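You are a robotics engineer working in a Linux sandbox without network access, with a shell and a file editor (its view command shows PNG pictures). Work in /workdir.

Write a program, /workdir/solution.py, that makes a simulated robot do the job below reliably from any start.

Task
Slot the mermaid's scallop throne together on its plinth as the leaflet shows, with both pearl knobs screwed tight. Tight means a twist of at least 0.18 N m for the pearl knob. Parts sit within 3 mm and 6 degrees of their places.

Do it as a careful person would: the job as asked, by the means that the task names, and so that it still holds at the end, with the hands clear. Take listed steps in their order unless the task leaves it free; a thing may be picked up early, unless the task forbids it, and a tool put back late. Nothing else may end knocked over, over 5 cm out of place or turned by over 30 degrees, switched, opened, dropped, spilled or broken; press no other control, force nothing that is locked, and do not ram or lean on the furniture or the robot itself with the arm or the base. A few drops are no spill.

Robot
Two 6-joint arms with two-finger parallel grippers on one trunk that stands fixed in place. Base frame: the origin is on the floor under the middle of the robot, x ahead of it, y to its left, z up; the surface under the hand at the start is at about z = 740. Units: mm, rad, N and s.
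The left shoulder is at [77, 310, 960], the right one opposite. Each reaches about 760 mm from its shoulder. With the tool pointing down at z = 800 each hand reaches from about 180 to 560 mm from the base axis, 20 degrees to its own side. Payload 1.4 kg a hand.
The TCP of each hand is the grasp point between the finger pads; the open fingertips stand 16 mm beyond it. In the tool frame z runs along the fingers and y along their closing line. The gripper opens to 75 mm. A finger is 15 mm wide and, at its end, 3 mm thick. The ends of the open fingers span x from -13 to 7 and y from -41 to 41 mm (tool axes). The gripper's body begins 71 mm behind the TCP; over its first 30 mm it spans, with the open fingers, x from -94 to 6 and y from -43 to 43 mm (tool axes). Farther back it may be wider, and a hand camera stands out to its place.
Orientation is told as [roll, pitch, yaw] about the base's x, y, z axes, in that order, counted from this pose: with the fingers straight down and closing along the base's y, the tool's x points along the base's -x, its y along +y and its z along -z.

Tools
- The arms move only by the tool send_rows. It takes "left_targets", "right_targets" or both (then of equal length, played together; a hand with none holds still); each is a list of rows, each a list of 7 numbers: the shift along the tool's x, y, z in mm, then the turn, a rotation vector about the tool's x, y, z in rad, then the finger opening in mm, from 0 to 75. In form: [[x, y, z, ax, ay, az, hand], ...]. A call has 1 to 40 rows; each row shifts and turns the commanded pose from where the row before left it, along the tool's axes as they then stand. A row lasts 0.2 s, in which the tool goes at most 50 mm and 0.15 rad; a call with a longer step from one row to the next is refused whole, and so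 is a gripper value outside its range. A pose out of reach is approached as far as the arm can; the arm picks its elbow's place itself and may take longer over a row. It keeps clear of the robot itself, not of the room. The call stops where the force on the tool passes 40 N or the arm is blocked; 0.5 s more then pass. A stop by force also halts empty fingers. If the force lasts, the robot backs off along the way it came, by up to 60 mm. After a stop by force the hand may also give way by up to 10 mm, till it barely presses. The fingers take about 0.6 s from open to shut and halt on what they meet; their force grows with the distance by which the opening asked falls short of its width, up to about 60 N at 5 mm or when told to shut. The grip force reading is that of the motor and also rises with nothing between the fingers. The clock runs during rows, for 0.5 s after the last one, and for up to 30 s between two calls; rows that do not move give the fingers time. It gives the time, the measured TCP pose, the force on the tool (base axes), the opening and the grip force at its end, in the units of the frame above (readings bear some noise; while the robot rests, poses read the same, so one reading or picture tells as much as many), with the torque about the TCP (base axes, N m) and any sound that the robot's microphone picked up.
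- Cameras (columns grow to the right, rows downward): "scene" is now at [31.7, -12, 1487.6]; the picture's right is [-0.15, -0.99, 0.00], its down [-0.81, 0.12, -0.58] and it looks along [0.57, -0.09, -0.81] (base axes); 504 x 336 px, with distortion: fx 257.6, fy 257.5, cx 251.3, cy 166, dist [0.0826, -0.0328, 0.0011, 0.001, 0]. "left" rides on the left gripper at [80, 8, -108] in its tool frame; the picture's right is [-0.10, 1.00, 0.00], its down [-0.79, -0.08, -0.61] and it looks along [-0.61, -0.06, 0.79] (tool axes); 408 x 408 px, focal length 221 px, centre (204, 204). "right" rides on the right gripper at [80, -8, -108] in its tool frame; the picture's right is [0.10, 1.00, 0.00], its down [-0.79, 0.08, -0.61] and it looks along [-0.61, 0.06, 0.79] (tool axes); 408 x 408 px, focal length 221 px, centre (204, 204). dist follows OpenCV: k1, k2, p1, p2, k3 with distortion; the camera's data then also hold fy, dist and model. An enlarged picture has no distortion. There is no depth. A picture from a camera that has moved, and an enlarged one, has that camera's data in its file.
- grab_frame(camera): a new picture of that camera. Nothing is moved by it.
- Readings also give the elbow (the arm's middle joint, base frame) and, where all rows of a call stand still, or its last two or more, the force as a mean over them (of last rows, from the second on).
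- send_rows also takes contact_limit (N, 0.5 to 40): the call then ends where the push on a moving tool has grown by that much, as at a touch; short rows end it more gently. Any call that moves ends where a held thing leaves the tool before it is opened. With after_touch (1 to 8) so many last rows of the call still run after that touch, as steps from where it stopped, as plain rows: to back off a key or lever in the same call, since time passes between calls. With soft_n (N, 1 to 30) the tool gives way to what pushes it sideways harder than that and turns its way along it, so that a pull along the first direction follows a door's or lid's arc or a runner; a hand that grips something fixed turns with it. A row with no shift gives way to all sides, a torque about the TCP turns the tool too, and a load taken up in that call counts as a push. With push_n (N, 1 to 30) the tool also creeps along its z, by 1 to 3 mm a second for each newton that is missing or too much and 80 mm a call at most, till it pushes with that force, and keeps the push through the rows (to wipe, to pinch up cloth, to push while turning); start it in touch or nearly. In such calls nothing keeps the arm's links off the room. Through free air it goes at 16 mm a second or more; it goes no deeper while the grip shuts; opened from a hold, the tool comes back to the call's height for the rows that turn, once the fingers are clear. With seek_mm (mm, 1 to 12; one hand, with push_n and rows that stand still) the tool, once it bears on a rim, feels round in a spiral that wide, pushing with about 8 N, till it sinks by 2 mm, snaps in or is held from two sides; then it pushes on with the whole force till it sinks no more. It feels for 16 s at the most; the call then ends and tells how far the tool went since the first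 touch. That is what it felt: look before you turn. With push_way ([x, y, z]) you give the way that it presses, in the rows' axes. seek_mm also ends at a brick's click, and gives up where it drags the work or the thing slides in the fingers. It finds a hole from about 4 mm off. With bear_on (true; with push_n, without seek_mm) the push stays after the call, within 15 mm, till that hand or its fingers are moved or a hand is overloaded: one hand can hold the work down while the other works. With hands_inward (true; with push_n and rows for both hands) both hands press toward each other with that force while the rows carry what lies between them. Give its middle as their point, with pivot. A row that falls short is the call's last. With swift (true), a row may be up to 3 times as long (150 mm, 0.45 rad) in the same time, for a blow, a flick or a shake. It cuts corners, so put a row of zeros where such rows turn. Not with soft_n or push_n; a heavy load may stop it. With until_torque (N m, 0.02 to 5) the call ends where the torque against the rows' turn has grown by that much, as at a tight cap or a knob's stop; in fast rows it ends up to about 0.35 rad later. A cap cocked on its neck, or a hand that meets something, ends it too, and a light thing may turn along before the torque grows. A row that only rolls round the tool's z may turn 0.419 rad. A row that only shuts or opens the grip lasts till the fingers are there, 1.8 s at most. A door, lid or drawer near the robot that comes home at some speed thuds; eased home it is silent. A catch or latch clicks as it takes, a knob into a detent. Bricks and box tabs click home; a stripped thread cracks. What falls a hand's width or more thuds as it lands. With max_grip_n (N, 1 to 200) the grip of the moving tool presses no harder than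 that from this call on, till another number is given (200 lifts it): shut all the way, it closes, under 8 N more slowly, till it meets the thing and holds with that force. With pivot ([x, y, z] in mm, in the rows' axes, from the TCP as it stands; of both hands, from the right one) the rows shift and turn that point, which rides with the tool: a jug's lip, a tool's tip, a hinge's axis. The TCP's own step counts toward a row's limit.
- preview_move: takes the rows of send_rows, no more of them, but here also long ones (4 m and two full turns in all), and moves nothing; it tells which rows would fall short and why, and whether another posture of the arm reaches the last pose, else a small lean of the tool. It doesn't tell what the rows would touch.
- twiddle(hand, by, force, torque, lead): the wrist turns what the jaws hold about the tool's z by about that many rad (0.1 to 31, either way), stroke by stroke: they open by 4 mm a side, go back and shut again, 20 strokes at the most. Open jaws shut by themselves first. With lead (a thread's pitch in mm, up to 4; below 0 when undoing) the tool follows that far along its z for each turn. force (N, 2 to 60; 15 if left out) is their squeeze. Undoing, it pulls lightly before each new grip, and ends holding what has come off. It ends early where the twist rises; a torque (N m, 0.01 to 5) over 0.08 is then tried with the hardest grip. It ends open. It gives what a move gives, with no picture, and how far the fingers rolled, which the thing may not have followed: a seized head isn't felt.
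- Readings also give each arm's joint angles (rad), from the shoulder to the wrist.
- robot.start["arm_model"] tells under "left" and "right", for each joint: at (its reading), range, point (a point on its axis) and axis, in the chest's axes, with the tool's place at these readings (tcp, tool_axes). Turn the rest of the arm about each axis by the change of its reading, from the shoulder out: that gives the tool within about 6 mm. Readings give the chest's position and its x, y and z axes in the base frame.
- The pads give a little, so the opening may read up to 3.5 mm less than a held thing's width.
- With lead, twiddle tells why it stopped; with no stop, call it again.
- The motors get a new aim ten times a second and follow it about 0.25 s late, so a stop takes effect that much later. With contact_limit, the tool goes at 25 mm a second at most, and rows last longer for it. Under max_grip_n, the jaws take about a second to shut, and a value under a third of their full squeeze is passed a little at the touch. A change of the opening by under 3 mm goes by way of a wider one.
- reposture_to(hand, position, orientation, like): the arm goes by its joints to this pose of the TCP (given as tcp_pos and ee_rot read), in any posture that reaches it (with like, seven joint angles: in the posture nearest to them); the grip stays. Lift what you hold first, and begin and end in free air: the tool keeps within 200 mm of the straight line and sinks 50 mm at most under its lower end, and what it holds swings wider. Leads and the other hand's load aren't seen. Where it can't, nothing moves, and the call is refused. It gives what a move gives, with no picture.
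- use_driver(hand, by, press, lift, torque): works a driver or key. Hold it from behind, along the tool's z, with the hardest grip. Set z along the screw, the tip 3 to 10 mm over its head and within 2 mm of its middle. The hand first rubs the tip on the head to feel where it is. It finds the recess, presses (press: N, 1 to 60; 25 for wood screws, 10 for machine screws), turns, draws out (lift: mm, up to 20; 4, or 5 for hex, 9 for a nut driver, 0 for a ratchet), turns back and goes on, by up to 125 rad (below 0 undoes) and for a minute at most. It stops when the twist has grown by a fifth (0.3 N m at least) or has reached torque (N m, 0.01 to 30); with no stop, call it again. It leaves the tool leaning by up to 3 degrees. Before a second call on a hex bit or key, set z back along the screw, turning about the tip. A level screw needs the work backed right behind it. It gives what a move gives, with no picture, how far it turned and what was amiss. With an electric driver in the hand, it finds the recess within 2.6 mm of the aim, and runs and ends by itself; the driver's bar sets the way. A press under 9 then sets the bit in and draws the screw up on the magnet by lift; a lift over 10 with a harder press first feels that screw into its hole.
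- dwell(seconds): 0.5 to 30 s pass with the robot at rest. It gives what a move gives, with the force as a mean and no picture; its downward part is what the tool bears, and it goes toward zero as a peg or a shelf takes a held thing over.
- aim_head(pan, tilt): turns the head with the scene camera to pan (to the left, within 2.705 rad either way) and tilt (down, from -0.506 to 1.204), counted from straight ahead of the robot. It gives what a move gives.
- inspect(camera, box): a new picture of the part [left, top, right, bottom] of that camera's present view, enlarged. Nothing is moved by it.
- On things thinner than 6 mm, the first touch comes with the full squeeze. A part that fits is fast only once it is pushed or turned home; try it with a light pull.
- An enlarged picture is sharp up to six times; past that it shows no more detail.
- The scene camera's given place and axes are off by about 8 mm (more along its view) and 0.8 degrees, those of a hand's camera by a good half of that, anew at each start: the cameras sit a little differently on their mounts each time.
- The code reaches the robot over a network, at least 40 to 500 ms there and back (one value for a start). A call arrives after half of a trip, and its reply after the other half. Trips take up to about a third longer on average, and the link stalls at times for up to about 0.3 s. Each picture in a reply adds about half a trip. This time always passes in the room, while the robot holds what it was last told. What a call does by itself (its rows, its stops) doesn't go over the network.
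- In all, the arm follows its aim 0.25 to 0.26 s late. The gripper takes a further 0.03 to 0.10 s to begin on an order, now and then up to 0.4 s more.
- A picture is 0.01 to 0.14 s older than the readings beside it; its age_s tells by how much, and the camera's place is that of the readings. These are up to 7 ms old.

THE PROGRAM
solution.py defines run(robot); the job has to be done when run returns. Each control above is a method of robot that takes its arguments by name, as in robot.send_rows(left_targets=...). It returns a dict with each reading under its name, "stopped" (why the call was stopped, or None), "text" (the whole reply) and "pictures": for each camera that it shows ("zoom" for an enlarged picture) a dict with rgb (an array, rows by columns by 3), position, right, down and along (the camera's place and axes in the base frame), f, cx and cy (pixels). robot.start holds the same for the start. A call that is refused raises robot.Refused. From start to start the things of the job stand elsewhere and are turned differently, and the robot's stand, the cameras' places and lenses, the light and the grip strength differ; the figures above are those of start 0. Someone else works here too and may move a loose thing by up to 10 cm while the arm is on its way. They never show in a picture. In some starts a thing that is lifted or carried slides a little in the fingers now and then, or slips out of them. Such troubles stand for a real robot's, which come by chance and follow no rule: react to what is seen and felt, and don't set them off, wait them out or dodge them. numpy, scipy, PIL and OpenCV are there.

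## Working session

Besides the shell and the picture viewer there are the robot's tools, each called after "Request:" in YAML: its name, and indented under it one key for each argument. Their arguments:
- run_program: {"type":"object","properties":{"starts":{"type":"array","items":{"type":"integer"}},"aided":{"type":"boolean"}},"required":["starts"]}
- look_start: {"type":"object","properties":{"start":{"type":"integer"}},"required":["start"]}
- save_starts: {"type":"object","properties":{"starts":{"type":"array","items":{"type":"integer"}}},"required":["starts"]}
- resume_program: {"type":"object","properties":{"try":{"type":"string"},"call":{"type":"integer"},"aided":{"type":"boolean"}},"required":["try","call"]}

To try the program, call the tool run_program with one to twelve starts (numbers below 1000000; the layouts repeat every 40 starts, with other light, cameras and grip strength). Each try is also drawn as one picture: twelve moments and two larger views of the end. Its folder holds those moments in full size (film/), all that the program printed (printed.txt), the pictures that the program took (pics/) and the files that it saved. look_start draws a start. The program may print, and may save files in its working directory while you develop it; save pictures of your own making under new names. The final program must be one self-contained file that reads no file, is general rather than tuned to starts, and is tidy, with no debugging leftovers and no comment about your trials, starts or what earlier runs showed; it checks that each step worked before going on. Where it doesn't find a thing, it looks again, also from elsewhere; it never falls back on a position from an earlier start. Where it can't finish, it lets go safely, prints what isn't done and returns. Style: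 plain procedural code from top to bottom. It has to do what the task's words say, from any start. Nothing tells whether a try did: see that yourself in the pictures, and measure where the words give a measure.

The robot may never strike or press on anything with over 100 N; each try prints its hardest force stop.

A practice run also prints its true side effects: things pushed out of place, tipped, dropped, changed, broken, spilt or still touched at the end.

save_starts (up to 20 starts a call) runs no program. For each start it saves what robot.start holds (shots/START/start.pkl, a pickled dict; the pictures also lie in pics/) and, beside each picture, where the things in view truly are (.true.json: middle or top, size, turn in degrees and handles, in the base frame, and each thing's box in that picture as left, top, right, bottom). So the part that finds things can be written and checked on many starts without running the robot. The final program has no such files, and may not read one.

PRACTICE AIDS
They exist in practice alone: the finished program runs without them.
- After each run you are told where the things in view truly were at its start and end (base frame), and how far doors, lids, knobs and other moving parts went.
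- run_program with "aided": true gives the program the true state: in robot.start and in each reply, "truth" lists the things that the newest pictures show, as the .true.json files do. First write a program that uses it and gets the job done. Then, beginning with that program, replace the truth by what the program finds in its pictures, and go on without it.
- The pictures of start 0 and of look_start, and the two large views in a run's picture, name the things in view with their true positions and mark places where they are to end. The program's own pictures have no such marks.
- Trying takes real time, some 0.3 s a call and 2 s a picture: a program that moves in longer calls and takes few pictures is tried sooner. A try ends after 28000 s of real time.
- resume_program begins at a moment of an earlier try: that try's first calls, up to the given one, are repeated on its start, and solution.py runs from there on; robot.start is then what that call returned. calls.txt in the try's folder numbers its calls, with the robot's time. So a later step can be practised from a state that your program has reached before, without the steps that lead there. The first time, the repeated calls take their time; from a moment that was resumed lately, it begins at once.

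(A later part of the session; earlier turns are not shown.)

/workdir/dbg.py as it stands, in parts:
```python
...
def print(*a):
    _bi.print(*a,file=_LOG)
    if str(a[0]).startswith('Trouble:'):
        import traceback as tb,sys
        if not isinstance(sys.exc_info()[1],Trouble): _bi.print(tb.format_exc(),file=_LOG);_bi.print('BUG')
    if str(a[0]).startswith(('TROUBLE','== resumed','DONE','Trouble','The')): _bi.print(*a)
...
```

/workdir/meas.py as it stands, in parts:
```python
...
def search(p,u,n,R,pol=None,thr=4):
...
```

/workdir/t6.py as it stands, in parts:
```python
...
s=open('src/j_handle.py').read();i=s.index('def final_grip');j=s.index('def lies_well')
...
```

```bash
cd /workdir && python3 - <<'EOF'
import glob,re
for f in sorted(glob.glob('runs/03[3-9]_*/log.txt')):
    if '038' in f: continue
    t=open(f).read();out=[]
    for blk in t.split('STEP ')[1:]:
        h=blk.split('\n')[0].split(' ',1)[1]
        if h.startswith('fit') and 'cushion' not in h:
            n=len(re.findall(r'gauged',blk));hand=re.search(r'TAKE .*? (left|right) tilt (\d+)',blk)
            out.append(f"{h[4:7]}{h[-1]}:{n}")
    print(f[5:16],' '.join(out))
EOF
```

```text
033_start42 pan1:3 pan2:4 rai1:5 rai2:5 seat:3 kno1:6 kno2:2 pur1:3 pur2:3 ora1:4 ora2:7 yel1:3 yel2:0
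033_start43 pan1:3 pan2:3 rai1:3 rai2:3 seat:3 kno1:2 kno2:2 pur1:3 pur2:3 ora1:4 ora2:3 yel1:3 yel2:3 pin1:4
033_start46 pan1:3 pan2:3 rai1:3 rai2:3 seat:3 kno1:2 kno2:2 pur1:0
033_start50 pan1:4 pan2:3 rai1:6 rai2:4 seat:3 kno1:2 kno2:2 pur1:3 pur2:3 ora1:3 ora2:3 yel1:3 yel2:3 pin1:3
034_start48 pan1:3 pan2:3 rai1:11 rai2:35
034_start49 pan1:3 pan2:3 rai1:11 rai2:4 seat:7 kno1:2 kno2:2 pur1:3 pur2:3 ora1:3 ora2:3 yel1:3 yel2:4 pin1:5
034_start56 pan1:3 pan2:3 rai1:18 rai2:3 seat:5 kno1:2 kno2:3 pur1:3 pur2:4 ora1:3 ora2:4 yel1:4 yel2:3 pin1:3
034_start59 pan1:3 pan2:3 rai1:27 rai2:8 seat:3 kno1:2 kno2:5 pur1:3 pur2:3 ora1:3 ora2:4 yel1:3 yel2:3 pin1:5
035_start42 
035_start48 pan1:3 pan2:3 rai1:3 rai2:3
035_start56 pan1:3 pan2:3 rai1:3 rai2:5
035_start59 pan1:3 pan2:3 rai1:3 rai2:3
036_start42 pan1:3 pan2:3 rai1:3 rai2:3 seat:16 kno1:2 kno2:2 pur1:3 pur2:3 ora1:3 ora2:6 yel1:3 yel2:3 pin1:8
036_start46 pan1:3 pan2:3 rai1:3 rai2:3 seat:3 kno1:0
036_start48 pan1:3 pan2:3 rai1:3 rai2:3 seat:3 kno1:3 kno2:2 pur1:3 pur2:3 ora1:3 ora2:3 yel1:3 yel2:6 pin1:0
036_start57 pan1:0
037_start40 pan1:3 pan2:3 rai1:3 rai2:3 seat:6 kno1:2 kno2:2 pur1:3 pur2:3 ora1:3 ora2:3 yel1:3 yel2:7 pin1:4
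037_start46 pan1:3 pan2:3 rai1:3 rai2:3 seat:3 kno1:2 kno2:3 pur1:3 pur2:3 ora1:3 ora2:3 yel1:3 yel2:3 pin1:3
037_start48 pan1:3 pan2:3 rai1:3 rai2:3 seat:3 kno1:2 kno2:3 pur1:3 pur2:3 ora1:3 ora2:3 yel1:5 yel2:3 pin1:8
037_start57 pan1:3 pan2:3 rai1:3 rai2:3 seat:7 kno1:3 kno2:2 pur1:3 pur2:3 ora1:3 ora2:3 yel1:3 yel2:3 pin1:3
039_start41 pan1:3 pan2:3 rai1:3 rai2:3 seat:6 kno1:3 kno2:2 pur1:4 pur2:3 ora1:3 ora2:3 yel1:3 yel2:6 pin1:3
039_start44 pan1:8 pan2:3 rai1:3 rai2:3 seat:3 kno1:2 kno2:2 pur1:3 pur2:3 ora1:4 ora2:3 yel1:3 yel2:4 pin1:4
039_start45 pan1:3 pan2:3 rai1:3 rai2:3 seat:3 kno1:2 kno2:2 pur1:3 pur2:3 ora1:4 ora2:14 yel1:7 yel2:18 pin1:4
039_start47 pan1:3 pan2:0
```

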